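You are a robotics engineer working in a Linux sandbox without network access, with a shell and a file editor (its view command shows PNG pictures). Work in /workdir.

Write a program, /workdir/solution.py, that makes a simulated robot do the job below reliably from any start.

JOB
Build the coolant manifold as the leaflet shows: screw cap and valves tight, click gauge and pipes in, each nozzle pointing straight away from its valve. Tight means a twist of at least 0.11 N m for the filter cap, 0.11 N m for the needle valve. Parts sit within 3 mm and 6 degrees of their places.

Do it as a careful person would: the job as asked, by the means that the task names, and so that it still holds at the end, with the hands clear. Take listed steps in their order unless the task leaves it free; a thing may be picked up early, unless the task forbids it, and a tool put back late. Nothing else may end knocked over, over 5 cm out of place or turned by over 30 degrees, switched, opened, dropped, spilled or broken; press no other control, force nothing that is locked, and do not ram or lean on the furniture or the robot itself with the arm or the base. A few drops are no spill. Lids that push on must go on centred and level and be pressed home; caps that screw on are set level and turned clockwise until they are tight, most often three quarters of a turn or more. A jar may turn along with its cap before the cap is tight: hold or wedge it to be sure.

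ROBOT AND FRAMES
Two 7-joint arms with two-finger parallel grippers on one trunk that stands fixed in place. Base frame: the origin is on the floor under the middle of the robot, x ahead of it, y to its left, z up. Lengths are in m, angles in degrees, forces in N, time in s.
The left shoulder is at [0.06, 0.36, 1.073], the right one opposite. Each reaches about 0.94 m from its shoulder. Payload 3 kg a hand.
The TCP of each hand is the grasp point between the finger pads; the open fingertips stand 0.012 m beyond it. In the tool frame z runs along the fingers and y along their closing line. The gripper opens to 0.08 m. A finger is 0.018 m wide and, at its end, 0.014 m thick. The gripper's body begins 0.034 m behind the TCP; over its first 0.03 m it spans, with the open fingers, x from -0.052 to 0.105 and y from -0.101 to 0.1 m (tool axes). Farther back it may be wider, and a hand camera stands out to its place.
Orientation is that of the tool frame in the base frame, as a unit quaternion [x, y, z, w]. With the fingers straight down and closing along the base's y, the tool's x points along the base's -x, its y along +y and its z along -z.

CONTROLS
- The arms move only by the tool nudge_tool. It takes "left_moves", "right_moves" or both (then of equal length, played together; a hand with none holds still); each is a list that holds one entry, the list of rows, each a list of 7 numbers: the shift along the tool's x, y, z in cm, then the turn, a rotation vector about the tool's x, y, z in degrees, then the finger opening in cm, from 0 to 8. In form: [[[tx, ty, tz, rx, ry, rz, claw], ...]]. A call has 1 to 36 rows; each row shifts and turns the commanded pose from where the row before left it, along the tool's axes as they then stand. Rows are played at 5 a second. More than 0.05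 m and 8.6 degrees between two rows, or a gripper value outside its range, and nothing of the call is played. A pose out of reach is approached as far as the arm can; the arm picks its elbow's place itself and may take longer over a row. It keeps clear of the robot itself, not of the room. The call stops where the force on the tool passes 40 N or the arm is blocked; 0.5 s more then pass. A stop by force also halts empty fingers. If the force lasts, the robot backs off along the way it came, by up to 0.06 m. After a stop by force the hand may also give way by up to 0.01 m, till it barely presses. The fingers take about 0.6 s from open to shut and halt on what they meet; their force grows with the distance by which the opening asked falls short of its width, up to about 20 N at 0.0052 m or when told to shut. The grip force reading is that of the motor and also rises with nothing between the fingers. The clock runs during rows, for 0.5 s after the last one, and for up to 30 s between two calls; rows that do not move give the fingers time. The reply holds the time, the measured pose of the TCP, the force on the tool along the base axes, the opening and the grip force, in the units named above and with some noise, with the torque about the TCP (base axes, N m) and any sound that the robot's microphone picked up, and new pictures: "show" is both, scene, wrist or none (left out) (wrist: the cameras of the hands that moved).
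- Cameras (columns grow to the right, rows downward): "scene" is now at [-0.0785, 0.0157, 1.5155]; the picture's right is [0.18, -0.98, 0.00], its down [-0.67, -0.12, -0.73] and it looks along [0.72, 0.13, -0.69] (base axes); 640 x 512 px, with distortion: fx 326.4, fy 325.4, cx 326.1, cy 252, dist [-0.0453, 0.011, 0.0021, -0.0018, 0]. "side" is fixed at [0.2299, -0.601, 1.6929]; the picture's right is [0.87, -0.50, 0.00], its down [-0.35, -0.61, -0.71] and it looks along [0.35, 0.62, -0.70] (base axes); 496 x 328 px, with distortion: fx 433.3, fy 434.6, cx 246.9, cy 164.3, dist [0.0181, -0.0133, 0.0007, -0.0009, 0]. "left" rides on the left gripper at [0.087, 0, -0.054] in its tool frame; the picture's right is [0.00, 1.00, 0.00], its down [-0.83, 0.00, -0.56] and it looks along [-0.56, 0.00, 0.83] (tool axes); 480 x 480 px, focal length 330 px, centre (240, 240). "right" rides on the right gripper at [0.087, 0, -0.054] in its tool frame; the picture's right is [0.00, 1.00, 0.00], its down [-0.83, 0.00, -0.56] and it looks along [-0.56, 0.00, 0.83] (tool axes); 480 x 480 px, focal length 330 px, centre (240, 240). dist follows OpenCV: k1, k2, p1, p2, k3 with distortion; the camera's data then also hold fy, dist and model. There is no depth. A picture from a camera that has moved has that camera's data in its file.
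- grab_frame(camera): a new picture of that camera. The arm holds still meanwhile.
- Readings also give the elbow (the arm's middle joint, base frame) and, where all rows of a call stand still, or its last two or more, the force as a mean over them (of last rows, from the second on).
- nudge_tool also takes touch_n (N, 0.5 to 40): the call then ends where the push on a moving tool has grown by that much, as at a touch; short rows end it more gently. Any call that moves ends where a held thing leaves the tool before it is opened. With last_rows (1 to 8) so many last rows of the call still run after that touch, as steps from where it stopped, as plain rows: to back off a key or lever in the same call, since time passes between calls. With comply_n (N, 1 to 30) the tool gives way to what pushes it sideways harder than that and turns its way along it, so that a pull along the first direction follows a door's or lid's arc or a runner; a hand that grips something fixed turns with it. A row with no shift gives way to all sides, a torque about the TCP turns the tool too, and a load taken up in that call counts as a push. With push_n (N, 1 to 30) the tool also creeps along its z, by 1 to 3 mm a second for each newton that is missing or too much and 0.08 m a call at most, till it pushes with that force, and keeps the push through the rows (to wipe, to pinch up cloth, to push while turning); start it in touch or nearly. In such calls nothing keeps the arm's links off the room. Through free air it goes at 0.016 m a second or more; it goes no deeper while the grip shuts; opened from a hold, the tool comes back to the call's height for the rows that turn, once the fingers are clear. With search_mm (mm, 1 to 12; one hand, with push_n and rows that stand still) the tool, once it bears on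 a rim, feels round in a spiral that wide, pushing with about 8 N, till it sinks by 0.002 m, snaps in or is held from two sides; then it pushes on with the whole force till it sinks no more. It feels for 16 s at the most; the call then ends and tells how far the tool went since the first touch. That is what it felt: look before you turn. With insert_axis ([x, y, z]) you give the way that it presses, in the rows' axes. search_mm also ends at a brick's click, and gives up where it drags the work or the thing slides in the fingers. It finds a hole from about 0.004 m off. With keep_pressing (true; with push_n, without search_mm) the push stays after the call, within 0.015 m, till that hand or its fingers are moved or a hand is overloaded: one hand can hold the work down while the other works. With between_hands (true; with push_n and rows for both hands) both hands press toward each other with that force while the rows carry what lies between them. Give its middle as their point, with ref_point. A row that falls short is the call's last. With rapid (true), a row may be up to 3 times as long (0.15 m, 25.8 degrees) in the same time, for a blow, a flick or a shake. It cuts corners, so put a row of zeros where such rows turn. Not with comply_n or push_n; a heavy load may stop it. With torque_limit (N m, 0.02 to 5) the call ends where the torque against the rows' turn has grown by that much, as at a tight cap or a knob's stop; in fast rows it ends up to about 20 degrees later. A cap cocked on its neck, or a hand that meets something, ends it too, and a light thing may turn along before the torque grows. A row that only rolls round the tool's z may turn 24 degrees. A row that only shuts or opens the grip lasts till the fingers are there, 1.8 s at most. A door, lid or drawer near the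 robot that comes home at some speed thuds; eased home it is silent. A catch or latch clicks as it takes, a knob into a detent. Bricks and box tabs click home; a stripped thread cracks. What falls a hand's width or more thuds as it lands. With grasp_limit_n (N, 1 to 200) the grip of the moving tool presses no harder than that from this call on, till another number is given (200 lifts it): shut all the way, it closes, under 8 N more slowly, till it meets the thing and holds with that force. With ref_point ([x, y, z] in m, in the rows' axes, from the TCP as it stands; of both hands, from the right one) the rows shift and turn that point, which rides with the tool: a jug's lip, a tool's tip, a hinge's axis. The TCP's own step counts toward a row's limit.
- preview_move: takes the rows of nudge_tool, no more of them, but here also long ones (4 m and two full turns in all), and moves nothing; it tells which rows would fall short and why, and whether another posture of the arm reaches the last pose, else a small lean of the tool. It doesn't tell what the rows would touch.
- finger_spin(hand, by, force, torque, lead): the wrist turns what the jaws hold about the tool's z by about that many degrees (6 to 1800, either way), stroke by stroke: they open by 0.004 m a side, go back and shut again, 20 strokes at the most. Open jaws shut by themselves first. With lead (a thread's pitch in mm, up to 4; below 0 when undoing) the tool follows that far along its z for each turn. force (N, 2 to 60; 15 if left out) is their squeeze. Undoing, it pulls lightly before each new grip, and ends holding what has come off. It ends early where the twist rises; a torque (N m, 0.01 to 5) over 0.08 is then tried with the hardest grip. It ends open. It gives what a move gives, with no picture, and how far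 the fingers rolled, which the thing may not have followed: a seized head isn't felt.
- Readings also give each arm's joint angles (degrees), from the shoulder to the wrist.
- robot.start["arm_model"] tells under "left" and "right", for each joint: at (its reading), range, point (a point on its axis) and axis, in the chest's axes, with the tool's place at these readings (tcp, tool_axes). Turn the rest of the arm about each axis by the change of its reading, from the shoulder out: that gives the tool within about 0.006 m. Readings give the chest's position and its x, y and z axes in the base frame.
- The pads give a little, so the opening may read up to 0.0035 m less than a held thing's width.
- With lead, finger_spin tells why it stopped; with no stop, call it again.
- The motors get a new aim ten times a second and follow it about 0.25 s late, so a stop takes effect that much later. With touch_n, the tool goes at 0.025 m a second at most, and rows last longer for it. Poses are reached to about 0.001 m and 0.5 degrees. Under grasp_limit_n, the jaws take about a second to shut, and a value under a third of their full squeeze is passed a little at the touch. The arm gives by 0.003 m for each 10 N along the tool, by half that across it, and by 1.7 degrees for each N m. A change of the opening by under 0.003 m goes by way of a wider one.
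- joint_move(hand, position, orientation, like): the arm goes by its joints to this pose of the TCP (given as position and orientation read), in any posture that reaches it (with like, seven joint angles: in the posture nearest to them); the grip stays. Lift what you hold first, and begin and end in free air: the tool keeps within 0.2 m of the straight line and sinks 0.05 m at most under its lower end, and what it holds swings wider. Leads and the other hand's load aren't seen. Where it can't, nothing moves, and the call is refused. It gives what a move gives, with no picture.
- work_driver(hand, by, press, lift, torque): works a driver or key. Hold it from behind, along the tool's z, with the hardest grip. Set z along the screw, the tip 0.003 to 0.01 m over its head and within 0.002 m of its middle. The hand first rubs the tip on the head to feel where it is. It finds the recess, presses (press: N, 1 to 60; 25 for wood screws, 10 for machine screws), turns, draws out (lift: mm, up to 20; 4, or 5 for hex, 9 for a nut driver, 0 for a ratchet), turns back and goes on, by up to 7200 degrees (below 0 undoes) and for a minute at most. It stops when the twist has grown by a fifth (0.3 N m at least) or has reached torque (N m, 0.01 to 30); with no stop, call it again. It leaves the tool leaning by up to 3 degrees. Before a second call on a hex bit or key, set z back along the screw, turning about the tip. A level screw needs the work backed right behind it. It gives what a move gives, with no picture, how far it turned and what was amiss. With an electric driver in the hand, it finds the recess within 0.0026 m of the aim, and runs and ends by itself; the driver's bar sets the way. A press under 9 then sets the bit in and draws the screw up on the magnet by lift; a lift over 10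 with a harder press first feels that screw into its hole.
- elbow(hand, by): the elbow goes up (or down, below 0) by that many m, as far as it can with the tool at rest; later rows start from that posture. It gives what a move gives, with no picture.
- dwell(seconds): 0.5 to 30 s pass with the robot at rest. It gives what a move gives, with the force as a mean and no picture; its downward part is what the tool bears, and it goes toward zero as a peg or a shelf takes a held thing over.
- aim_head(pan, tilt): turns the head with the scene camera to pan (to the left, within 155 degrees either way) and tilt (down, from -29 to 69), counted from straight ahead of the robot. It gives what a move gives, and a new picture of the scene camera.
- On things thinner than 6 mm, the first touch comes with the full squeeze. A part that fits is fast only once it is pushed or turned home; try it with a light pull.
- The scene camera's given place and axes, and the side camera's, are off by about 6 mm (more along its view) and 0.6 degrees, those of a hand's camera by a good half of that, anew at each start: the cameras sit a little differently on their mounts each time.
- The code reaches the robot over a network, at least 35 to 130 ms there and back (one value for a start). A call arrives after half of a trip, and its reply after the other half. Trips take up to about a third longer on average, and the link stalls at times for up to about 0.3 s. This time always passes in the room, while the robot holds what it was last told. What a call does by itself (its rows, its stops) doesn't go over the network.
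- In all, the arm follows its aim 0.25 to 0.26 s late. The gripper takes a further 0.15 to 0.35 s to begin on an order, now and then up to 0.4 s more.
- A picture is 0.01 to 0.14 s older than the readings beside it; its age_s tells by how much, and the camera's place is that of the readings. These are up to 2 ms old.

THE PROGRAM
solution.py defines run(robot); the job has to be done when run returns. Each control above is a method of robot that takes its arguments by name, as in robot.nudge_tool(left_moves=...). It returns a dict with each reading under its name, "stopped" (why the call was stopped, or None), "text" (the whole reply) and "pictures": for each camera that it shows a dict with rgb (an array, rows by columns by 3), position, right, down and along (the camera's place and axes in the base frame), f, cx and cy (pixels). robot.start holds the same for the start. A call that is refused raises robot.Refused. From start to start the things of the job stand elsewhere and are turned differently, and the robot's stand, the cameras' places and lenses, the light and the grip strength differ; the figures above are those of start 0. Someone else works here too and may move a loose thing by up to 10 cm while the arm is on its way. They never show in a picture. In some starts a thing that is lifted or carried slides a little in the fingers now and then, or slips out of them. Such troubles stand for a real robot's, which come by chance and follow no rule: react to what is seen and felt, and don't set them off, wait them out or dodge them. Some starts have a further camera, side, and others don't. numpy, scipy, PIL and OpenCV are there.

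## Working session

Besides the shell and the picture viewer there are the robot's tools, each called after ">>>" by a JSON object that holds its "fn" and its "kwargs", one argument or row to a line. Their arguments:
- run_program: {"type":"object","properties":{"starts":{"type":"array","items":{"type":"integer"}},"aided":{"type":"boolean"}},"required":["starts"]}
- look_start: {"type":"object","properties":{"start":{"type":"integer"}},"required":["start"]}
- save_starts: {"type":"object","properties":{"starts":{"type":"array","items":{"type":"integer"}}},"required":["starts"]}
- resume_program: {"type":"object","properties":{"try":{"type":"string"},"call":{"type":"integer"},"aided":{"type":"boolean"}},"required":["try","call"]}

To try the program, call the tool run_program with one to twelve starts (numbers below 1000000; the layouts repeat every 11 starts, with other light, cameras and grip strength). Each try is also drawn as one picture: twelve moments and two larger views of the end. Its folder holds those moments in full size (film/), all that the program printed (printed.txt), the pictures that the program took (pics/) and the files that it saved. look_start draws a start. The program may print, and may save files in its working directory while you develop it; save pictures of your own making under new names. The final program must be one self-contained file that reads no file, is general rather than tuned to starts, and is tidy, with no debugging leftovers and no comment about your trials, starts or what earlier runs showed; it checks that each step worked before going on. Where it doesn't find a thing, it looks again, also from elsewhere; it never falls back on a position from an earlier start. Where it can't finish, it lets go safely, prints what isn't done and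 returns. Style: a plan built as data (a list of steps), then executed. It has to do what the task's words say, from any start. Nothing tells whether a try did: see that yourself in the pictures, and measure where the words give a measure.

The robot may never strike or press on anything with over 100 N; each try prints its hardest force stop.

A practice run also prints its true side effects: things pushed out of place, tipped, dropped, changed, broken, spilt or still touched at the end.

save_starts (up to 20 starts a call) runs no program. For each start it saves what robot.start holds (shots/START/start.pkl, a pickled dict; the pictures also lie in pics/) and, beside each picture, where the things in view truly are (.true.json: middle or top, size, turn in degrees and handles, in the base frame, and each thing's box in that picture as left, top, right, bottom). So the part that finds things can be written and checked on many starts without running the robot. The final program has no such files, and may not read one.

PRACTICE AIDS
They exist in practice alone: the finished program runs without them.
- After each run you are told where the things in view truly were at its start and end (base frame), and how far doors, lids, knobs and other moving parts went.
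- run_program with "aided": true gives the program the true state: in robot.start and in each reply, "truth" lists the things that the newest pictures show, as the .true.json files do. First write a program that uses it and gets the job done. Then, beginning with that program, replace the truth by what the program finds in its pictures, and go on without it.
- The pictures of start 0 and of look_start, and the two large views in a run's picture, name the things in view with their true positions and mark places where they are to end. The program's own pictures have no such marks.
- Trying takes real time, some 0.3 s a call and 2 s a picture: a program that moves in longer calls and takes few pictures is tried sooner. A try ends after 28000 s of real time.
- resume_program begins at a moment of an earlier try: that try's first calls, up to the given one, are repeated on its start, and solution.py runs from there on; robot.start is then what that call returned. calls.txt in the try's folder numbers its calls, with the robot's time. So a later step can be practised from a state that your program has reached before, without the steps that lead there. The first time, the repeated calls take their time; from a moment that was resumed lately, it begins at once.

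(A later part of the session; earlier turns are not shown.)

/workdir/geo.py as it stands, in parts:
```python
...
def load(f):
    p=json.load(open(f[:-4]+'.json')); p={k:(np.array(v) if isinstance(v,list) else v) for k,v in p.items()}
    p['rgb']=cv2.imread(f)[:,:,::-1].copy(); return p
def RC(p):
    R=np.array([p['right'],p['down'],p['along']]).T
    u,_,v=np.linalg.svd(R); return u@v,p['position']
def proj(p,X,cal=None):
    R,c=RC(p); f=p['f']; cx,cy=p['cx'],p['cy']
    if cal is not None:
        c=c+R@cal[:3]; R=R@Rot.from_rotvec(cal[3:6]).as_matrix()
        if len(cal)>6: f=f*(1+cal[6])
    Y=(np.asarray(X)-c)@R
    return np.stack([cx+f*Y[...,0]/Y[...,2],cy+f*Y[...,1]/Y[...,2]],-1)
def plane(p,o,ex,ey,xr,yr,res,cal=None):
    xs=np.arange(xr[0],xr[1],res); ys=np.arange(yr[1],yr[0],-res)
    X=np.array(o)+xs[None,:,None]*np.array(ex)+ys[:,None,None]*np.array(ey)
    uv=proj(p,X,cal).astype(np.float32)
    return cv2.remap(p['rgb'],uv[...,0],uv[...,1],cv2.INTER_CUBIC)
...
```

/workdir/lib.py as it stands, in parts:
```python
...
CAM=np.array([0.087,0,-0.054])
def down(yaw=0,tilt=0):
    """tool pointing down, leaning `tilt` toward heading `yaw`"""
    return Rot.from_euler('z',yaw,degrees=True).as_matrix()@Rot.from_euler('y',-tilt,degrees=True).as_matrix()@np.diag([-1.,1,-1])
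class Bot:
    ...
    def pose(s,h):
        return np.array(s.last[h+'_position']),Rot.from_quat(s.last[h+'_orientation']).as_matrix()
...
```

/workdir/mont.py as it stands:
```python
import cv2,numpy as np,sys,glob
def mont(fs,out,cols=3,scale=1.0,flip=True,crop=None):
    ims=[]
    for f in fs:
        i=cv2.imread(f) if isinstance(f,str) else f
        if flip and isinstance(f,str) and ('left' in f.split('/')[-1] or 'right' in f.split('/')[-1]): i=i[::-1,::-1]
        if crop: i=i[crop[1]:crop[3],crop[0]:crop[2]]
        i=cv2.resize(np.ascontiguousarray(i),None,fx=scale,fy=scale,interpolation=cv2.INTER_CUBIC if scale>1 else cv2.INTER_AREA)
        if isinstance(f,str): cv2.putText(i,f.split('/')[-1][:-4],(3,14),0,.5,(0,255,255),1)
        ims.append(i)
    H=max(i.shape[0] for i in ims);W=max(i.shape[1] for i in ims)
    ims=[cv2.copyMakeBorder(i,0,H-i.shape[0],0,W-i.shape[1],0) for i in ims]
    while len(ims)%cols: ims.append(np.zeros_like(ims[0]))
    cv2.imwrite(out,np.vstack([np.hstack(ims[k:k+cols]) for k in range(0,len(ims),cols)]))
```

View /tmp/m0.png

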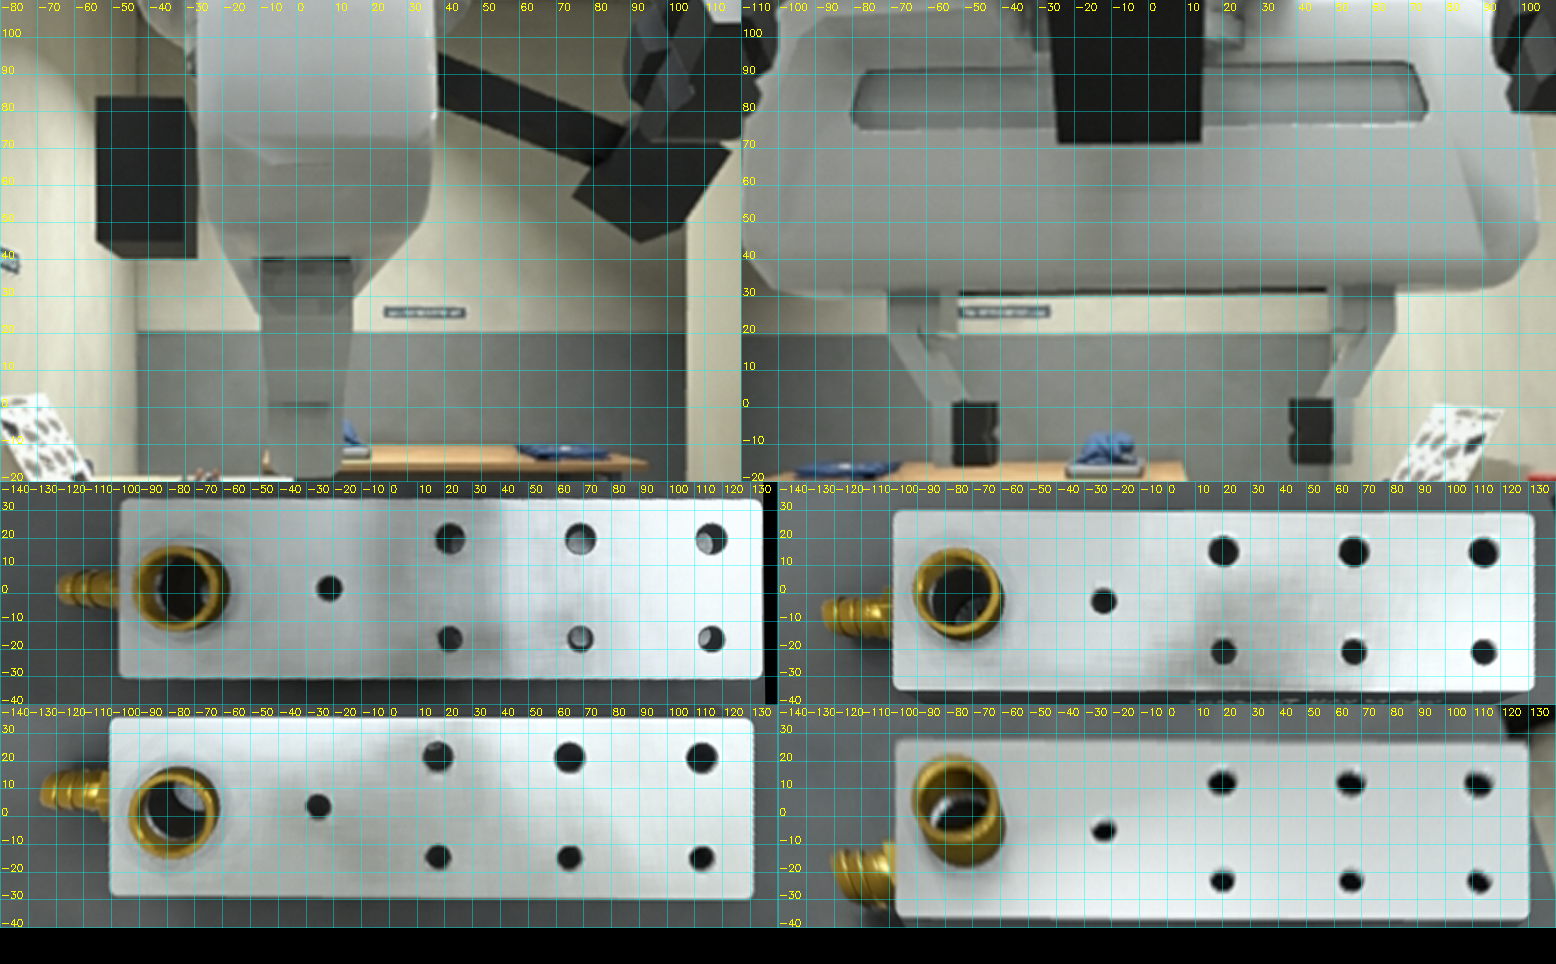

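```bash
cd /workdir; cat > ba.py <<'E'
from geo import *
from scipy.ndimage import map_coordinates
import glob
d='runs/004_start1/pics/'
P=[load(f) for f in sorted(glob.glob(d+'0*_left.png'))[1:10]]
H0=np.array([[-25,0],[19,18],[66,18],[113,18],[19,-18],[66,-18],[113,-18]])/1000.
RAD=np.array([4.5,5.5,5.5,5.5,4.5,4.5,4.5])/1000
y=np.radians(162)
def Rz(a): return np.array([[np.cos(a),-np.sin(a),0],[np.sin(a),np.cos(a),0],[0,0,1]])
X=np.array([0.714,0.155,0.77])+np.c_[H0,np.zeros(7)]@Rz(y).T
cal=np.zeros(7)
def back(p,uv,z,cal):
    R,c=RC(p); c=c+R@cal[:3]; R=R@Rot.from_rotvec(cal[3:6]).as_matrix(); f=p['f']*(1+cal[6])
    dd=np.c_[(uv[:,0]-p['cx'])/f,(uv[:,1]-p['cy'])/f,np.ones(len(uv))]@R.T
    return c+dd*((z-c[2])/dd[:,2])[:,None]
for it in range(3):
    obs=[]
    for i,p in enumerate(P):
        g=p['rgb'].astype(float).mean(2)
        for k in range(7):
            c=X[k].copy()
            uv=proj(p,c,cal)
            if uv.min()<20 or uv.max()>460 or (uv[1]>320 and abs(uv[0]-240)>100): continue
            if it==0:
                im=plane(p,c,[1,0,0],[0,1,0],(-.014,.014),(-.014,.014),.0002).astype(float).mean(2)
                m=im<0.6*np.median(im); vv,uu=np.nonzero(m)
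                if len(vv)<50: continue
                c[:2]+=[-.014+uu.mean()*.0002,.014-vv.mean()*.0002]
            r=RAD[k]
            for rep in range(3):
                a=np.linspace(0,2*np.pi,48,endpoint=False); rr=r+np.linspace(-.002,.002,41)
                Y=c+rr[None,:,None]*np.stack([np.cos(a),np.sin(a),0*a],-1)[:,None]
                uv=proj(p,Y,cal); s=map_coordinates(g,[uv[...,1],uv[...,0]],order=3)
                j=np.gradient(s,axis=1).argmax(1); E=Y[np.arange(48),j]
                o=least_squares(lambda q:np.linalg.norm(E[:,:2]-q[:2],axis=1)-q[2],[c[0],c[1],r],loss='soft_l1',f_scale=.0002).x
                c[:2]=o[:2]; r=o[2]
            obs.append((i,k,proj(p,c,cal),r))
    for nc in (6,7,9):
        def res(q):
            cl=np.r_[q[:min(nc,7)],np.zeros(7-min(nc,7))]; Xs=q[9:].reshape(7,3)
            return np.concatenate([proj(P[i],Xs[k],cl)+(q[7:9] if nc==9 else 0)-uv for i,k,uv,_ in obs])
        s=least_squares(res,np.r_[cal,0,0,X.ravel()],x_scale=np.r_[[.001]*7,1,1,[.001]*21])
        print(it,nc,len(obs),'rms',np.sqrt((s.fun**2).mean()).round(3),'cal mm',(s.x[:3]*1000).round(2),'deg',np.degrees(s.x[3:6]).round(3),s.x[6:9].round(4))
        if nc==6: keep=s.x.copy(); fun=s.fun
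    cal=np.r_[keep[:6],0]; X=keep[9:].reshape(7,3)
print(X.round(4)); e=X[3]+X[6]-X[1]-X[4]; a=np.arctan2(e[1],e[0]); print(np.degrees(a))
print(((X-X[0])@Rz(a)*1000).round(2))
for k in range(7): print(k,np.round([o[3]*1000 for o in obs if o[1]==k],2))
r=fun.reshape(-1,2)
for i in range(9): print(i,r[[o[0]==i for o in obs]].mean(0).round(2),r[[o[0]==i for o in obs]].std(0).round(2))
np.save('/tmp/cal1.npy',cal)
E
python3 ba.py
```

```text
0 6 57 rms 2.072 cal mm [1.54 1.38 2.9 ] deg [ 0.201 -0.261  1.45 ] [   16.1272  1158.7548 -4628.6645]
0 7 57 rms 1.935 cal mm [ 0.82  0.35 16.07] deg [-0.091 -0.062  1.142] [-9.62000000e-02  2.58943127e+04 -8.67930240e+03]
0 9 57 rms 1.894 cal mm [1.89 1.35 6.56] deg [-2.34  -0.176  1.609] [-0.0407  1.1601 14.8617]
1 6 57 rms 1.542 cal mm [ 1.52 -0.24  3.99] deg [-0.265 -0.22   0.501] [-1.46080000e+00 -2.41558796e+04  2.05962880e+03]
1 7 57 rms 1.525 cal mm [ 1.28 -0.58  8.29] deg [-0.364 -0.156  0.403] [-3.17000000e-02 -3.18458582e+04  1.89751206e+04]
1 9 57 rms 1.51 cal mm [ 1.57 -0.16  3.44] deg [-1.582 -0.402  0.682] [-1.000e-04 -1.031e+00  8.202e+00]
2 6 57 rms 1.4 cal mm [ 1.4  -0.85  4.76] deg [-0.538 -0.149 -0.167] [   -23.0068 -20592.1825  12472.6962]
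2 7 57 rms 1.382 cal mm [ 1.17 -1.15  8.92] deg [-0.635 -0.087 -0.259] [-3.09000000e-02  3.69135810e+03 -3.11608647e+04]
2 9 57 rms 1.368 cal mm [ 0.8  -1.11  7.65] deg [-1.153 -0.611 -0.02 ] [-0.0181 -3.7656  3.2677]
[[0.7366 0.147  0.7668]
 [0.6902 0.143  0.7668]
 [0.6456 0.1575 0.7677]
 [0.6011 0.172  0.7672]
 [0.7014 0.1789 0.7698]
 [0.6579 0.1951 0.7702]
 [0.6155 0.2102 0.7718]]
160.98526281031587
[[ 0.0000e+00  0.0000e+00  0.0000e+00]
 [ 4.2580e+01  1.8840e+01  6.0000e-02]
 [ 8.9490e+01  1.9690e+01  9.2000e-01]
 [ 1.3620e+02  2.0430e+01  4.6000e-01]
 [ 4.3650e+01 -1.8700e+01  3.0300e+00]
 [ 9.0040e+01 -1.9930e+01  3.4400e+00]
 [ 1.3511e+02 -2.0300e+01  5.0500e+00]]
0 [4.36 4.63 3.7  4.15 4.57 3.75 4.28 4.39 4.19]
1 [5.35 5.45 4.8  5.17 5.5  4.53 5.4  5.37]
2 [5.39 5.63 5.01 5.33 5.44 7.21 5.4  5.53]
3 [5.62 5.7  5.59 5.45 5.37 4.49 5.55 5.63]
4 [4.44 4.43 6.08 4.42 4.41 3.77 5.65 5.82]
5 [4.96 3.34 6.11 4.5  4.6  3.71 3.66 5.23]
6 [4.95 5.63 6.68 4.55 4.5  3.74 5.91 6.21]
0 [-0.54  0.15] [1.58 0.66]
1 [-0.15  0.26] [1.74 0.89]
2 [-0.35 -0.11] [1.52 1.13]
3 [ 1.17 -0.39] [1.52 1.04]
4 [-0.16 -0.05] [0.98 1.85]
5 [-0.61  0.01] [0.96 1.26]
6 [0.04 0.17] [1.3  2.36]
7 [ 0.73 -0.23] [0.76 0.67]
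8 [0.04 0.33] [0. 0.]
```

```bash
cd /workdir; python3 - <<'E'
import re
s=open('ba.py').read()
s=s.replace("""        for k in range(7):
            c=X[k].copy()
""","""        best=(-1e9,)
        for dx in np.arange(-.012,.012,.001):
            for dy in np.arange(-.012,.012,.001):
                uv=proj(p,X+[dx,dy,0],cal); sc=-map_coordinates(cv2.blur(g,(7,7)),[uv[:,1],uv[:,0]],order=1,cval=0).sum()
                if sc>best[0]: best=(sc,dx,dy)
        for k in range(7):
            c=X[k].copy()+([best[1],best[2],0] if it==0 else 0)
""").replace("if it==0:\n                im","if 0:\n                im").replace("for it in range(3)","for it in range(2)").replace("s=least_squares(res,np.r_[cal,0,0,X.ravel()],","s=least_squares(res,np.r_[cal,0,0,X.ravel()],loss='soft_l1',f_scale=.3,")
open('ba.py','w').write(s)
E
python3 ba.py
```

```text
0 6 57 rms 0.185 cal mm [2.63 1.22 2.92] deg [-0.286 -0.341 -0.554] [ 2.40000e-03 -1.25892e+01  8.25590e+00]
0 7 57 rms 0.173 cal mm [2.73 1.3  1.62] deg [-0.257 -0.366 -0.523] [9.40000e-03 2.84492e+01 3.12584e+01]
0 9 57 rms 0.165 cal mm [2.59 1.17 3.04] deg [ 0.079 -0.326 -0.591] [ 3.0000e-04  5.3500e-02 -2.2823e+00]
1 6 57 rms 0.184 cal mm [2.65 1.22 2.95] deg [-0.284 -0.344 -0.548] [  -8.4366 2002.825  -550.7299]
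1 7 57 rms 0.172 cal mm [2.75 1.31 1.64] deg [-0.255 -0.371 -0.517] [ 9.50000000e-03  2.85493740e+03 -2.25482209e+04]
1 9 57 rms 0.164 cal mm [2.6  1.18 3.04] deg [ 0.073 -0.34  -0.58 ] [ 7.0000e-04 -2.1700e-02 -2.2263e+00]
[[0.7368 0.1473 0.7687]
 [0.6904 0.1432 0.7688]
 [0.6457 0.1575 0.7689]
 [0.6011 0.1717 0.7692]
 [0.7013 0.1775 0.7687]
 [0.6566 0.1917 0.7689]
 [0.612  0.2059 0.769 ]]
162.3384056671262
[[ 0.0000e+00  0.0000e+00  0.0000e+00]
 [ 4.2950e+01  1.8040e+01  2.0000e-02]
 [ 8.9920e+01  1.7970e+01  2.1000e-01]
 [ 1.3675e+02  1.7950e+01  4.1000e-01]
 [ 4.2980e+01 -1.8000e+01 -5.0000e-02]
 [ 8.9870e+01 -1.7930e+01  1.8000e-01]
 [ 1.3674e+02 -1.7910e+01  3.0000e-01]]
0 [4.34 4.6  3.68 4.12 4.54 3.71 4.26 4.37 4.2 ]
1 [5.35 5.45 4.83 5.21 5.51 4.55 5.4  5.36]
2 [5.43 5.67 5.11 5.4  5.5  4.46 5.42 5.54]
3 [5.62 5.69 5.61 5.48 5.4  4.58 5.52 5.57]
4 [4.49 4.5  3.89 4.5  4.49 3.85 4.31 4.29]
5 [4.5  4.76 4.54 4.58 4.69 3.8  4.37 4.22]
6 [4.66 4.81 4.73 4.67 4.61 3.91 4.35 4.26]
0 [-0.12 -0.05] [0.1 0.2]
1 [-0.08 -0.23] [0.11 0.24]
2 [ 0.07 -0.11] [0.13 0.14]
3 [ 0.05 -0.12] [0.09 0.13]
4 [0.18 0.11] [0.08 0.17]
5 [0.   0.14] [0.1  0.07]
6 [-0.03  0.21] [0.11 0.2 ]
7 [-0.08  0.09] [0.12 0.16]
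8 [ 0.01 -0.03] [0. 0.]
```

```bash
cd /workdir; cat >> lib.py <<'E'
def Rz(a): return Rot.from_euler('z',a,degrees=True).as_matrix()
def extra(r,h):
    skip=('_position','_orientation','_elbow','_joint angles','chest','head pan','t: ','joints allow')
    o='right' if h=='left' else 'left'
    return ' | '.join(l for l in r['text'].split('\n') if not any(k in l[:30] for k in skip) and not l.startswith(o+'_'))
class Exp(Bot):
    def say(s,tag,h): print(tag,s.last['t'],s.last[h+'_position'],s.last[h+'_orientation'],extra(s.last,h))
    def mv(s,h,p,R=None,claw=None,step=0.03,turn=7,still=1,**kw):
        rows=s.rows(h,[(p,R)],claw,step,turn)+[[0,0,0,0,0,0,s.open[h]]]*still
        while rows:
            s.last=s.r.nudge_tool(**{h+'_moves':[rows[:36]]},**kw); rows=rows[36:]
            if s.last['stopped']: break
        if s.last['stopped'] or 'out of reach' in s.last['text']: s.say('STOP',h)
    def fine(s,h,p,R,tol=0.0004,n=6):
        es=[]
        for i in range(n):
            s.mv(h,p,R); q,Q=s.pose(h); e=q-p; es.append((np.round(e*1000,1).tolist(),round(np.degrees(Rot.from_matrix(Q.T@R).magnitude()),2)))
            if np.linalg.norm(e[:2])<tol: break
        print('fine',es)
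    def grip(s,h,claw,**kw):
        s.open[h]=claw; s.last=s.r.nudge_tool(**{h+'_moves':[[[0,0,0,0,0,0,claw]]*2]},**kw); s.say('grip',h)
    def hold(s,h,n,**kw):
        s.last=s.r.nudge_tool(**{h+'_moves':[[[0,0,0,0,0,0,s.open[h]]]*n]},**kw); s.say('hold',h)
    def pic(s,h):
        r=s.r.grab_frame(camera=h); return r
    def truth(s,name=''):
        for t in s.last.get('truth',[]):
            if name in t['name']: print('   T',t['name'],t['centre'],t['yaw'],t['tilt'],t['foot_top_z'],{a:b for a,b in t.items() if a not in ('name','centre','size','yaw','tilt','foot_top_z','box')})
E
cat > solution.py <<'E'
import sys,os,json
sys.path.insert(0,'/workdir')
from lib import *
def run(robot):
    b=Exp(robot); h='left'
    yaw=162.34; G=np.array([0.7368,0.1473,0.77]); C=G+Rz(yaw)@[0.040,0,0]
    R=down(yaw-180)
    b.mv(h,C+[0,0,0.06],R); b.fine(h,C+[0,0,0.03],R); b.mv(h,C+[0,0,-0.012],R); b.hold(h,3)
    b.grip(h,0); p0,R0=b.pose(h)
    b.mv(h,C+[0,0,0.0],R,step=.004); b.hold(h,3); b.mv(h,C+[0,0,0.065],R,step=.015); b.hold(h,3)
    N=np.array([0.62,0.02,0.77]); R=down(-90)
    b.mv(h,N+[0,0,0.065],R,step=.015,turn=5); b.mv(h,N+[0,0,-0.002],R,step=.015); b.hold(h,3)
    b.mv(h,N+[0,0,-0.02],R,step=.002,touch_n=6); b.hold(h,3)
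    p1,R1=b.pose(h); b.grip(h,8); b.mv(h,N+[0,0,0.1],R); 
    dR=R1@R0.T; G=p1+dR@(G-p0); e=dR@Rz(yaw)@[1,0,0]; yaw=np.degrees(np.arctan2(e[1],e[0])); G[2]=.77
    print('G',G.tolist(),yaw)
    b.mv(h,[0.58,0.02,0.93],down(0,-10)); b.last=b.pic(h)|b.last; b.hold(h,1); b.truth('block')
    # valve
    V=np.array([0.622,0.323,0.74]); R=down(0)
    b.mv(h,V+[0,0,0.12],R,claw=4); b.fine(h,V+[0,0,0.06],R); b.mv(h,V+[0,0,0.034],R,step=.01); b.pic(h); b.grip(h,0); b.pic(h)
    b.mv(h,V+[0,0,0.16],R); b.pic(h)
    b.mv(h,[0.55,0.1,0.95],down(0)); 
    Q=down(90,56); c=np.array([0.55,-0.10,0.93]); b.mv('right',c-Q@CAM,Q); b.pic('right'); b.say('show',h)
    b.mv(h,[0.55,0.1,0.95],down(-90));b.mv('right',c+[0,.06,0]-Q@CAM,Q); b.pic('right'); b.say('show',h)
    b.mv('right',[0.5,-0.3,1.0],down(0))
    H=G+Rz(yaw)@[0.043,0.018,0]
    b.mv(h,H+[0,0,0.06],R); b.fine(h,H+[0,0,0.039],R); b.pic(h)
    b.mv(h,H+[0,0,0.01],R,step=.002,touch_n=3); b.hold(h,3); b.pic(h)
    b.hold(h,10,push_n=8,search_mm=4); b.pic(h)
    for i in range(2):
        b.last=robot.finger_spin(hand=h,by=1080,force=15,torque=0.14,lead=1.0); b.say('spin',h); b.pic(h); b.hold(h,1); b.truth('valve')
E
```

```text
(no output)
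```

>>> {"fn": "run_program", "kwargs": {
  "starts": [1],
  "aided": true
}}

```text
start 1: the program ran to its end; ended at 179 s after 59 calls; force stops 0; side effects: mf valve1 is still touched; picture: runs/005_start1/film.png
truly, at the start (base frame, m): manifold block middle [0.714, 0.155, 0.759], turned 162.0 degrees; gauze strainer middle [0.703, -0.018, 0.764], turned 169.0 degrees; filter cap middle [0.666, -0.261, 0.756], turned 76.0 degrees; pressure gauge middle [0.677, 0.57, 0.766], turned 41.0 degrees; needle valve middle [0.592, 0.494, 0.758], turned -171.0 degrees; short nozzle pipe middle [0.895, -0.091, 0.784], turned 60.0 degrees; needle valve middle [0.622, 0.323, 0.758], turned -34.0 degrees; middle nozzle pipe middle [0.88, -0.133, 0.797], turned 85.0 degrees; needle valve middle [0.737, 0.554, 0.758], turned -68.0 degrees; tall nozzle pipe middle [0.917, -0.036, 0.809], turned 70.0 degrees; valve holder middle [0.715, 0.41, 0.75], turned -90.0 degrees
truly, at the end (base frame, m): manifold block middle [0.616, 0.003, 0.759], turned 90.0 degrees; gauze strainer middle [0.703, -0.018, 0.764], turned 169.0 degrees; filter cap middle [0.666, -0.261, 0.756], turned 76.0 degrees; pressure gauge middle [0.677, 0.57, 0.766], turned 41.0 degrees; needle valve middle [0.592, 0.494, 0.758], turned -171.0 degrees; short nozzle pipe middle [0.895, -0.091, 0.784], turned 60.0 degrees; needle valve middle [0.598, 0.022, 0.779], turned -31.0 degrees; middle nozzle pipe middle [0.88, -0.133, 0.797], turned 85.0 degrees; needle valve middle [0.737, 0.554, 0.758], turned -68.0 degrees; tall nozzle pipe middle [0.917, -0.036, 0.809], turned 70.0 degrees; pipe holder middle [0.875, -0.079, 0.753], turned -110.0 degrees; valve holder middle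 [0.715, 0.41, 0.75], turned -90.0 degrees
], np.float64(0.2))]
STOP 73.2 [0.6004, 0.0215, 0.8047] [-0.001, 1.0, -0.001, -0.001] left_force: [0.9, 0.0, 0.7] | left_ft_torque: [-0.01, -0.03, -0.02] | left_width: 0.0201 | left_grip_force: 30.2 | stopped in row 4 (left hand): the force on the tool changed by as much as was asked; the commanded pose now lies on the row's line, as far along as the tool got
hold 74.4 [0.6004, 0.0215, 0.8047] [-0.001, 1.0, -0.001, -0.001] left_force: [0.2, -0.6, 0.3] | left_mean force: [0.13, 0.18, 0.2] | left_ft_torque: [0.04, 0.02, -0.03] | left_width: 0.0201 | left_grip_force: 29.8
hold 79.1 [0.5976, 0.0215, 0.799] [0.0, 1.0, 0.002, 0.002] left_force: [0.7, -0.4, 0.6] | left_mean force: [-0.99, 1.06, 6.65] | left_ft_torque: [-0.04, 0.03, 0.02] | left_width: 0.0201 | left_grip_force: 29.6 | the left tool went since the first touch: [-0.0029, 0.0, -0.0058] | stopped in row 10 (left hand): it sank and bears again, or is held from two sides; the commanded pose is now the measured one
spin 141.8 [0.5984, 0.0221, 0.7965] [1.0, -0.003, 0.008, -0.002] left_force: [-0.6, 0.0, 0.2] | left_mean force: [-0.06, 0.13, 0.1] | left_ft_torque: [0.01, -0.04, 0.0] | left_width: 0.0324 | left_grip_force: 0.0 | fingers rolled: 1080.0 | strokes: 7
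hold 143.0 [0.5985, 0.0221, 0.7965] [1.0, -0.003, 0.008, -0.002] left_force: [0.8, 1.0, 0.1] | left_mean force: [-0.09, 0.07, -0.24] | left_ft_torque: [0.01, -0.02, -0.01] | left_width: 0.0202 | left_grip_force: 29.8
   T needle valve [0.592, 0.494, 0.758] -171.0 0 [0.74, 0.777] {}
   T needle valve [0.598, 0.022, 0.78] -34.0 0 [0.761, 0.798] {}
   T needle valve [0.737, 0.554, 0.758] -68.0 0 [0.74, 0.777] {}
   T valve holder [0.715, 0.41, 0.75] -90.0 0 [0.74, 0.76] {}
spin 177.8 [0.5982, 0.0219, 0.7958] [0.85, 0.527, 0.008, -0.003] left_force: [-0.8, 0.5, -0.2] | left_mean force: [-0.12, 0.13, -0.14] | left_ft_torque: [-0.02, 0.01, 0.03] | left_width: 0.033 | left_grip_force: 0.0 | fingers rolled: 331.0 | strokes: 4 | stopped: the twist at the wrist rose to the torque asked for
hold 179.0 [0.5982, 0.0219, 0.7958] [0.85, 0.527, 0.008, -0.003] left_force: [-0.2, 0.2, -0.1] | left_mean force: [-0.04, 0.13, 0.02] | left_ft_torque: [0.03, -0.04, -0.01] | left_width: 0.0206 | left_grip_force: 29.7
   T needle valve [0.592, 0.494, 0.758] -171.0 0 [0.74, 0.777] {}
   T needle valve [0.598, 0.022, 0.779] -31.0 0 [0.76, 0.797] {}
   T needle valve [0.737, 0.554, 0.758] -68.0 0 [0.74, 0.777] {}
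   T valve holder [0.715, 0.41, 0.75] -90.0 0 [0.74, 0.76] {}
```

```bash
cd /workdir; head -26 runs/005_start1/printed.txt | cut -c1-330 | sed 's/np.float64//g;s/left_//g'; python3 -c "
from mont import *
fs=sorted(f for f in glob.glob('runs/005_start1/pics/*.png') if '000_' not in f);print(fs)
mont(fs[1:],'/tmp/m0.png',5,1.4,crop=(120,20,360,330))
"
```

```text
fine [([1.5, 1.1, -0.9], (0.33)), ([-0.5, -0.7, 0.1], (0.33)), ([-0.5, -0.7, 0.0], (0.34)), ([0.3, -0.6, 0.2], (0.73)), ([-0.6, 0.1, 0.4], (0.31)), ([0.3, 0.1, 0.4], (0.33))]
hold 12.1 [0.6978, 0.1603, 0.7569] [0.151, 0.988, -0.001, -0.001] force: [0.3, -0.9, -0.7] | mean force: [0.15, -0.24, 0.09] | ft_torque: [0.0, -0.01, 0.0] | width: 0.0797 | grip_force: 0.1
grip 14.0 [0.6978, 0.1602, 0.7569] [0.152, 0.988, -0.001, 0.0] force: [0.4, 0.3, -0.2] | mean force: [-0.03, -0.07, 0.17] | ft_torque: [-0.05, 0.15, 0.04] | width: 0.064 | grip_force: 30.2
hold 16.8 [0.6998, 0.1593, 0.7695] [0.151, 0.989, -0.001, -0.001] force: [0.1, 0.0, -11.1] | mean force: [0.26, -0.14, -11.2] | ft_torque: [0.03, 0.02, 0.03] | width: 0.064 | grip_force: 30.2
hold 19.8 [0.6992, 0.1584, 0.8347] [0.156, 0.988, 0.0, 0.003] force: [-0.2, -0.9, -11.1] | mean force: [-0.11, 0.03, -11.46] | ft_torque: [0.01, 0.03, 0.0] | width: 0.064 | grip_force: 30.0
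hold 26.5 [0.6217, 0.02, 0.7705] [0.709, 0.705, 0.002, 0.003] force: [-0.1, 0.3, -11.5] | mean force: [0.1, 0.19, -11.5] | ft_torque: [0.02, -0.01, -0.02] | width: 0.064 | grip_force: 30.4
STOP 28.8 [0.6191, 0.0198, 0.7569] [0.706, 0.708, 0.001, -0.001] force: [0.9, -0.4, -8.8] | ft_torque: [-0.11, 0.01, 0.02] | width: 0.0639 | grip_force: 30.6 | stopped in row 9 (left hand): the force on the tool changed by as much as was asked; the commanded pose now lies on the row's line, as far along as th
hold 30.0 [0.6191, 0.0198, 0.7569] [0.706, 0.708, 0.001, -0.001] force: [0.5, -1.1, -9.7] | mean force: [-0.08, 0.01, -9.23] | ft_torque: [0.13, 0.01, -0.03] | width: 0.0639 | grip_force: 29.5
grip 31.4 [0.6192, 0.0198, 0.757] [0.706, 0.708, 0.001, -0.001] force: [-0.4, 0.1, -0.7] | mean force: [-0.47, 0.47, -1.5] | ft_torque: [0.0, 0.0, 0.05] | width: 0.0802 | grip_force: 0.0
G [0.6186094415024402, -0.02131637879393433, 0.77] 89.99442296212139
hold 37.2 [0.5809, 0.0217, 0.9298] [0.002, 0.996, -0.004, -0.086] force: [0.3, 0.9, 0.3] | mean force: [-0.24, 0.36, -0.1] | ft_torque: [0.01, 0.0, -0.01] | width: 0.0802 | grip_force: 0.0
   T manifold block [0.619, 0.003, 0.759] 90.0 0 [0.74, 0.778] {}
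fine [([-2.7, 0.1, 0.1], (0.41)), ([-0.8, -0.1, 0.0], (0.41)), ([0.0, 0.8, -0.3], (0.11)), ([0.2, -0.3, 0.0], (0.23))]
grip 47.3 [0.6199, 0.3243, 0.7748] [0.0, 1.0, 0.0, -0.004] force: [-0.7, -0.1, 0.5] | mean force: [0.18, 0.04, 0.29] | ft_torque: [0.0, -0.02, 0.0] | width: 0.0201 | grip_force: 30.1
show 56.0 [0.5495, 0.0998, 0.946] [0.0, 1.0, 0.0, 0.001] force: [-0.3, -0.1, -0.3] | ft_torque: [0.0, -0.01, 0.0] | width: 0.0201 | grip_force: 30.3
show 60.6 [0.5493, 0.1006, 0.9524] [0.706, 0.708, 0.0, 0.0] force: [-0.1, 0.3, 0.1] | ft_torque: [0.01, -0.03, 0.0] | width: 0.0201 | grip_force: 29.9
fine [([-0.5, 1.6, -0.3], (0.5)), ([0.5, -0.6, -0.3], (0.34)), ([-1.0, 0.0, -0.4], (0.2)), ([-0.2, 0.0, -0.2], (0.2))]
STOP 73.2 [0.6004, 0.0215, 0.8047] [-0.001, 1.0, -0.001, -0.001] force: [0.9, 0.0, 0.7] | ft_torque: [-0.01, -0.03, -0.02] | width: 0.0201 | grip_force: 30.2 | stopped in row 4 (left hand): the force on the tool changed by as much as was asked; the commanded pose now lies on the row's line, as far along as th
hold 74.4 [0.6004, 0.0215, 0.8047] [-0.001, 1.0, -0.001, -0.001] force: [0.2, -0.6, 0.3] | mean force: [0.13, 0.18, 0.2] | ft_torque: [0.04, 0.02, -0.03] | width: 0.0201 | grip_force: 29.8
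hold 79.1 [0.5976, 0.0215, 0.799] [0.0, 1.0, 0.002, 0.002] force: [0.7, -0.4, 0.6] | mean force: [-0.99, 1.06, 6.65] | ft_torque: [-0.04, 0.03, 0.02] | width: 0.0201 | grip_force: 29.6 | the left tool went since the first touch: [-0.0029, 0.0, -0.0058] | stopped in row 10 (left hand): it sank and bears a
spin 141.8 [0.5984, 0.0221, 0.7965] [1.0, -0.003, 0.008, -0.002] force: [-0.6, 0.0, 0.2] | mean force: [-0.06, 0.13, 0.1] | ft_torque: [0.01, -0.04, 0.0] | width: 0.0324 | grip_force: 0.0 | fingers rolled: 1080.0 | strokes: 7
hold 143.0 [0.5985, 0.0221, 0.7965] [1.0, -0.003, 0.008, -0.002] force: [0.8, 1.0, 0.1] | mean force: [-0.09, 0.07, -0.24] | ft_torque: [0.01, -0.02, -0.01] | width: 0.0202 | grip_force: 29.8
   T needle valve [0.592, 0.494, 0.758] -171.0 0 [0.74, 0.777] {}
   T needle valve [0.598, 0.022, 0.78] -34.0 0 [0.761, 0.798] {}
   T needle valve [0.737, 0.554, 0.758] -68.0 0 [0.74, 0.777] {}
   T valve holder [0.715, 0.41, 0.75] -90.0 0 [0.74, 0.76] {}
['runs/005_start1/pics/029_left.png', 'runs/005_start1/pics/038_left.png', 'runs/005_start1/pics/041_left.png', 'runs/005_start1/pics/043_left.png', 'runs/005_start1/pics/047_right.png', 'runs/005_start1/pics/050_right.png', 'runs/005_start1/pics/059_left.png', 'runs/005_start1/pics/062_left.png', 'runs/005_start1/pics/065_left.png', 'runs/005_start1/pics/068_left.png', 'runs/005_start1/pics/072_left.png']
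```

View /tmp/m0.png

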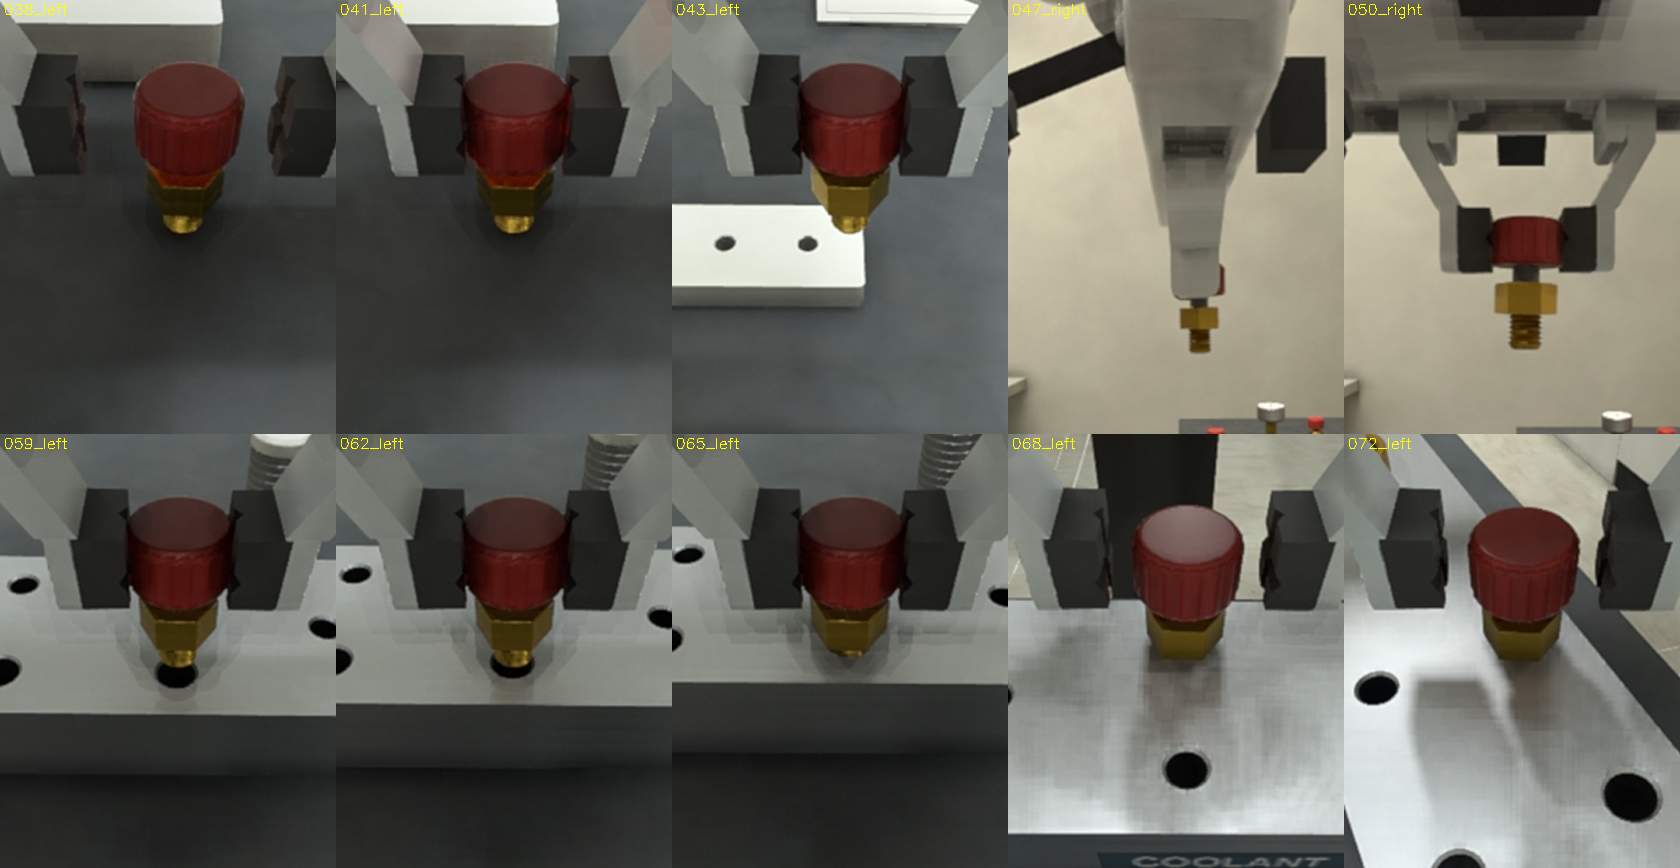

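```bash
cd /workdir; sed -i "s/print('fine',es)/print('fine',str(es).replace('np.float64',''))/; s/return ' | '.join(\(.*\))$/return ' | '.join(\1).replace(h+'_','').replace('the commanded pose now lies on the row','')[:420]/" lib.py
cat > solution.py <<'E'
import sys,os,json
sys.path.insert(0,'/workdir')
from lib import *
def run(robot):
    b=Exp(robot); h='left'
    for tq in (0.14,0.2,0.3):
        b.last=robot.finger_spin(hand=h,by=180,force=15,torque=tq,lead=1.0); b.say('spin%.2f'%tq,h); b.pic(h); b.hold(h,1); b.truth('valve');b.truth('block')
    b.grip(h,4); p,R=b.pose(h); b.mv(h,p+[0,0,.1],R); b.mv(h,p+[0,0,.12],down(0)); b.pic(h); b.hold(h,1); b.truth('block')
    T={t['name']:t for t in b.last['truth']}
    B=T['manifold block']; yaw=B['yaw']; G=np.array([*B['centre'][:2],.77])+Rz(yaw)@[-0.0245,0,0]
    def show(h,o,z=0.03):
        s=1 if h=='left' else -1
        b.mv(h,[0.5,0.1*s,0.95],down(-90*s)); 
        Q=down(90*s,56); c=np.array([0.5,-0.06*s,0.95-z]); b.mv(o,c-Q@CAM,Q,claw=8); b.pic(o); b.say('show',h); b.pic(h)
        b.mv(o,[0.5,-0.3*s,1.0],down(0))
    def take(h,V,z,w,R):
        V=np.array(V)
        b.mv(h,V+[0,0,0.14],R,claw=w); b.mv(h,V+[0,0,z+.02],R); b.mv(h,V+[0,0,z],R,step=.01);b.fine(h,V+[0,0,z],R);  b.grip(h,0); b.mv(h,V+[0,0,0.16],R); b.hold(h,4)
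    R=down(0)
    take(h,[0.677,0.57,0.74],0.048,6.5,R); show(h,'right')
    b.mv(h,G+[0,0,0.08],R); b.fine(h,G+[0,0,0.052],R); b.pic(h)
    b.mv(h,G+[0,0,0.02],R,step=.002,touch_n=3); b.hold(h,3); b.pic(h)
    for i in range(3):
        b.mv(h,b.pose(h)[0]+[0,0,-0.008],R,step=.001,touch_n=6); b.hold(h,3)
    b.pic(h)
    b.mv(h,b.pose(h)[0]+[0,0,0.004],R,step=.001,touch_n=5); b.hold(h,3)
    b.grip(h,6.5); b.mv(h,G+[0,0,0.14],R); b.pic(h); b.hold(h,1); b.truth('gauge'); b.truth('block')
    b.mv(h,[0.5,0.35,1.0],R)
    h='right'; N=G+Rz(yaw)@[-0.050,0,0]
    take(h,[0.703,-0.018,0.74],0.046,4.5,R); show(h,'left')
    b.mv(h,N+[0,0,0.09],R); b.fine(h,N+[0,0,0.058],R); b.pic(h)
    b.mv(h,N+[0,0,0.01],R,step=.002,touch_n=3); b.hold(h,3); b.pic(h)
    b.grip(h,4); b.mv(h,N+[0,0,0.1],R); b.pic(h); b.hold(h,1); b.truth('strainer')
    take(h,[0.666,-0.261,0.74],0.026,6.5,R); show(h,'left')
    b.mv(h,[0.5,-0.1,0.95],down(90,60)); Q=down(-90,75); c=np.array([0.5,0.08,0.87]); b.mv('left',c-Q@CAM,Q); b.pic('left'); b.say('show',h); b.mv('left',[0.5,0.35,1.0],R)
    b.mv(h,N+[0,0,0.09],R); b.fine(h,N+[0,0,0.05],R); b.pic(h)
    b.mv(h,N+[0,0,0.02],R,step=.002,touch_n=3); b.hold(h,3); b.pic(h)
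    for i in range(2):
        b.last=robot.finger_spin(hand=h,by=720,force=15,torque=0.14,lead=2.0); b.say('spin',h); b.pic(h); b.hold(h,1); b.truth('cap');b.truth('block')
E
```

```text
(no output)
```

>>> {"fn": "resume_program", "kwargs": {
  "try": "005_start1",
  "call": 59,
  "aided": true
}}

```text
start 1: the program ran to its end; ended at 410 s after 118 calls; force stops 0; side effects: none; picture: runs/006_start1/film.png
truly, at the start (base frame, m): manifold block middle [0.714, 0.155, 0.759], turned 162.0 degrees; gauze strainer middle [0.703, -0.018, 0.764], turned 169.0 degrees; filter cap middle [0.666, -0.261, 0.756], turned 76.0 degrees; pressure gauge middle [0.677, 0.57, 0.766], turned 41.0 degrees; needle valve middle [0.592, 0.494, 0.758], turned -171.0 degrees; short nozzle pipe middle [0.895, -0.091, 0.784], turned 60.0 degrees; needle valve middle [0.622, 0.323, 0.758], turned -34.0 degrees; middle nozzle pipe middle [0.88, -0.133, 0.797], turned 85.0 degrees; needle valve middle [0.737, 0.554, 0.758], turned -68.0 degrees; tall nozzle pipe middle [0.917, -0.036, 0.809], turned 70.0 degrees; valve holder middle [0.715, 0.41, 0.75], turned -90.0 degrees
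truly, at the end (base frame, m): manifold block middle [0.617, 0.008, 0.759], turned 89.0 degrees; gauze strainer middle [0.616, -0.066, 0.77], turned 165.0 degrees; filter cap middle [0.615, -0.066, 0.791], turned 64.0 degrees; pressure gauge middle [0.616, -0.016, 0.784], turned 41.0 degrees; needle valve middle [0.592, 0.494, 0.758], turned -171.0 degrees; short nozzle pipe middle [0.895, -0.091, 0.784], turned 60.0 degrees; needle valve middle [0.599, 0.027, 0.779], turned -34.0 degrees; middle nozzle pipe middle [0.88, -0.133, 0.797], turned 85.0 degrees; needle valve middle [0.737, 0.554, 0.758], turned -68.0 degrees; tall nozzle pipe middle [0.917, -0.036, 0.809], turned 70.0 degrees; pipe holder middle [0.875, -0.079, 0.753], turned -110.0 degrees; valve holder middle [0.715, 0.41, 0.75], turned -90.0 degrees
652, -0.2605, 0.7658] [-0.001, 1.0, -0.004, 0.001] force: [0.8, 1.1, -0.3] | mean force: [-0.12, 0.06, 0.27] | ft_torque: [-0.03, 0.02, -0.02] | width: 0.0376 | grip_force: 30.2
hold 353.4 [0.6683, -0.2618, 0.8998] [0.0, 1.0, 0.001, -0.001] force: [0.4, -0.5, -0.3] | mean force: [0.14, -0.12, -0.09] | ft_torque: [0.02, 0.02, 0.02] | width: 0.0376 | grip_force: 29.9
show 360.5 [0.4988, -0.0977, 0.9503] [-0.706, 0.708, 0.0, -0.001] force: [-0.8, 0.5, -0.6] | ft_torque: [0.0, 0.02, 0.0] | width: 0.0376 | grip_force: 30.1
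show 371.0 [0.5004, -0.1012, 0.9497] [0.612, -0.61, -0.356, -0.356] force: [-0.7, -0.2, 0.1] | ft_torque: [-0.01, 0.0, -0.01] | width: 0.0376 | grip_force: 29.6
fine [([-1.2, -1.2, 2.5], (0.23)), ([0.5, 0.2, 1.9], (0.26)), ([0.6, 0.1, 1.7], (0.51)), ([0.5, 0.2, 1.7], (0.38)), ([0.5, 0.3, 1.6], (0.34)), ([0.7, 0.2, 1.6], (0.43))]
STOP 385.9 [0.6157, -0.0693, 0.822] [0.0, 1.0, -0.003, 0.0] force: [-1.3, -2.6, 3.7] | ft_torque: [0.07, -0.02, 0.07] | width: 0.0376 | grip_force: 30.0 | stopped in row 2 (right hand): the force on the tool changed by as much as was asked; 's line, as far along as the tool got
hold 387.1 [0.6156, -0.0693, 0.8225] [0.002, 1.0, -0.009, -0.002] force: [1.1, -2.4, 3.4] | mean force: [0.57, -2.71, 3.14] | ft_torque: [0.07, -0.01, -0.02] | width: 0.0376 | grip_force: 29.8
spin 406.3 [0.6155, -0.0701, 0.823] [0.089, 0.996, -0.007, -0.003] force: [0.9, 0.0, -0.7] | mean force: [0.0, -0.13, 0.0] | ft_torque: [-0.02, 0.02, -0.03] | width: 0.0 | grip_force: 23.7 | fingers rolled: 11.0 | strokes: 1 | stopped: the grip shut on nothing
hold 407.2 [0.6155, -0.0701, 0.823] [0.089, 0.996, -0.007, -0.003] force: [0.6, -0.5, 0.3] | mean force: [0.21, 0.09, 0.1] | ft_torque: [0.01, -0.02, -0.02] | width: 0.0 | grip_force: 23.4
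   T filter cap [0.615, -0.066, 0.791] 64.0 0 [0.775, 0.807] {}
   T manifold block [0.617, 0.008, 0.759] 89.0 0 [0.74, 0.778] {}
spin 409.2 [0.6155, -0.0701, 0.823] [0.089, 0.996, -0.007, -0.003] force: [-0.6, -1.4, 0.2] | mean force: [0.03, 0.06, -0.1] | ft_torque: [0.0, -0.02, 0.01] | width: 0.0 | grip_force: 23.2 | fingers rolled: 0.0 | strokes: 0 | stopped: the jaws are shut, and hold nothing
hold 410.1 [0.6155, -0.0701, 0.823] [0.089, 0.996, -0.007, -0.003] force: [-0.7, 0.2, -0.4] | mean force: [0.03, -0.26, 0.11] | ft_torque: [-0.02, 0.02, -0.01] | width: 0.0 | grip_force: 23.1
   T filter cap [0.615, -0.066, 0.791] 64.0 0 [0.775, 0.807] {}
   T manifold block [0.617, 0.008, 0.759] 89.0 0 [0.74, 0.778] {}
```

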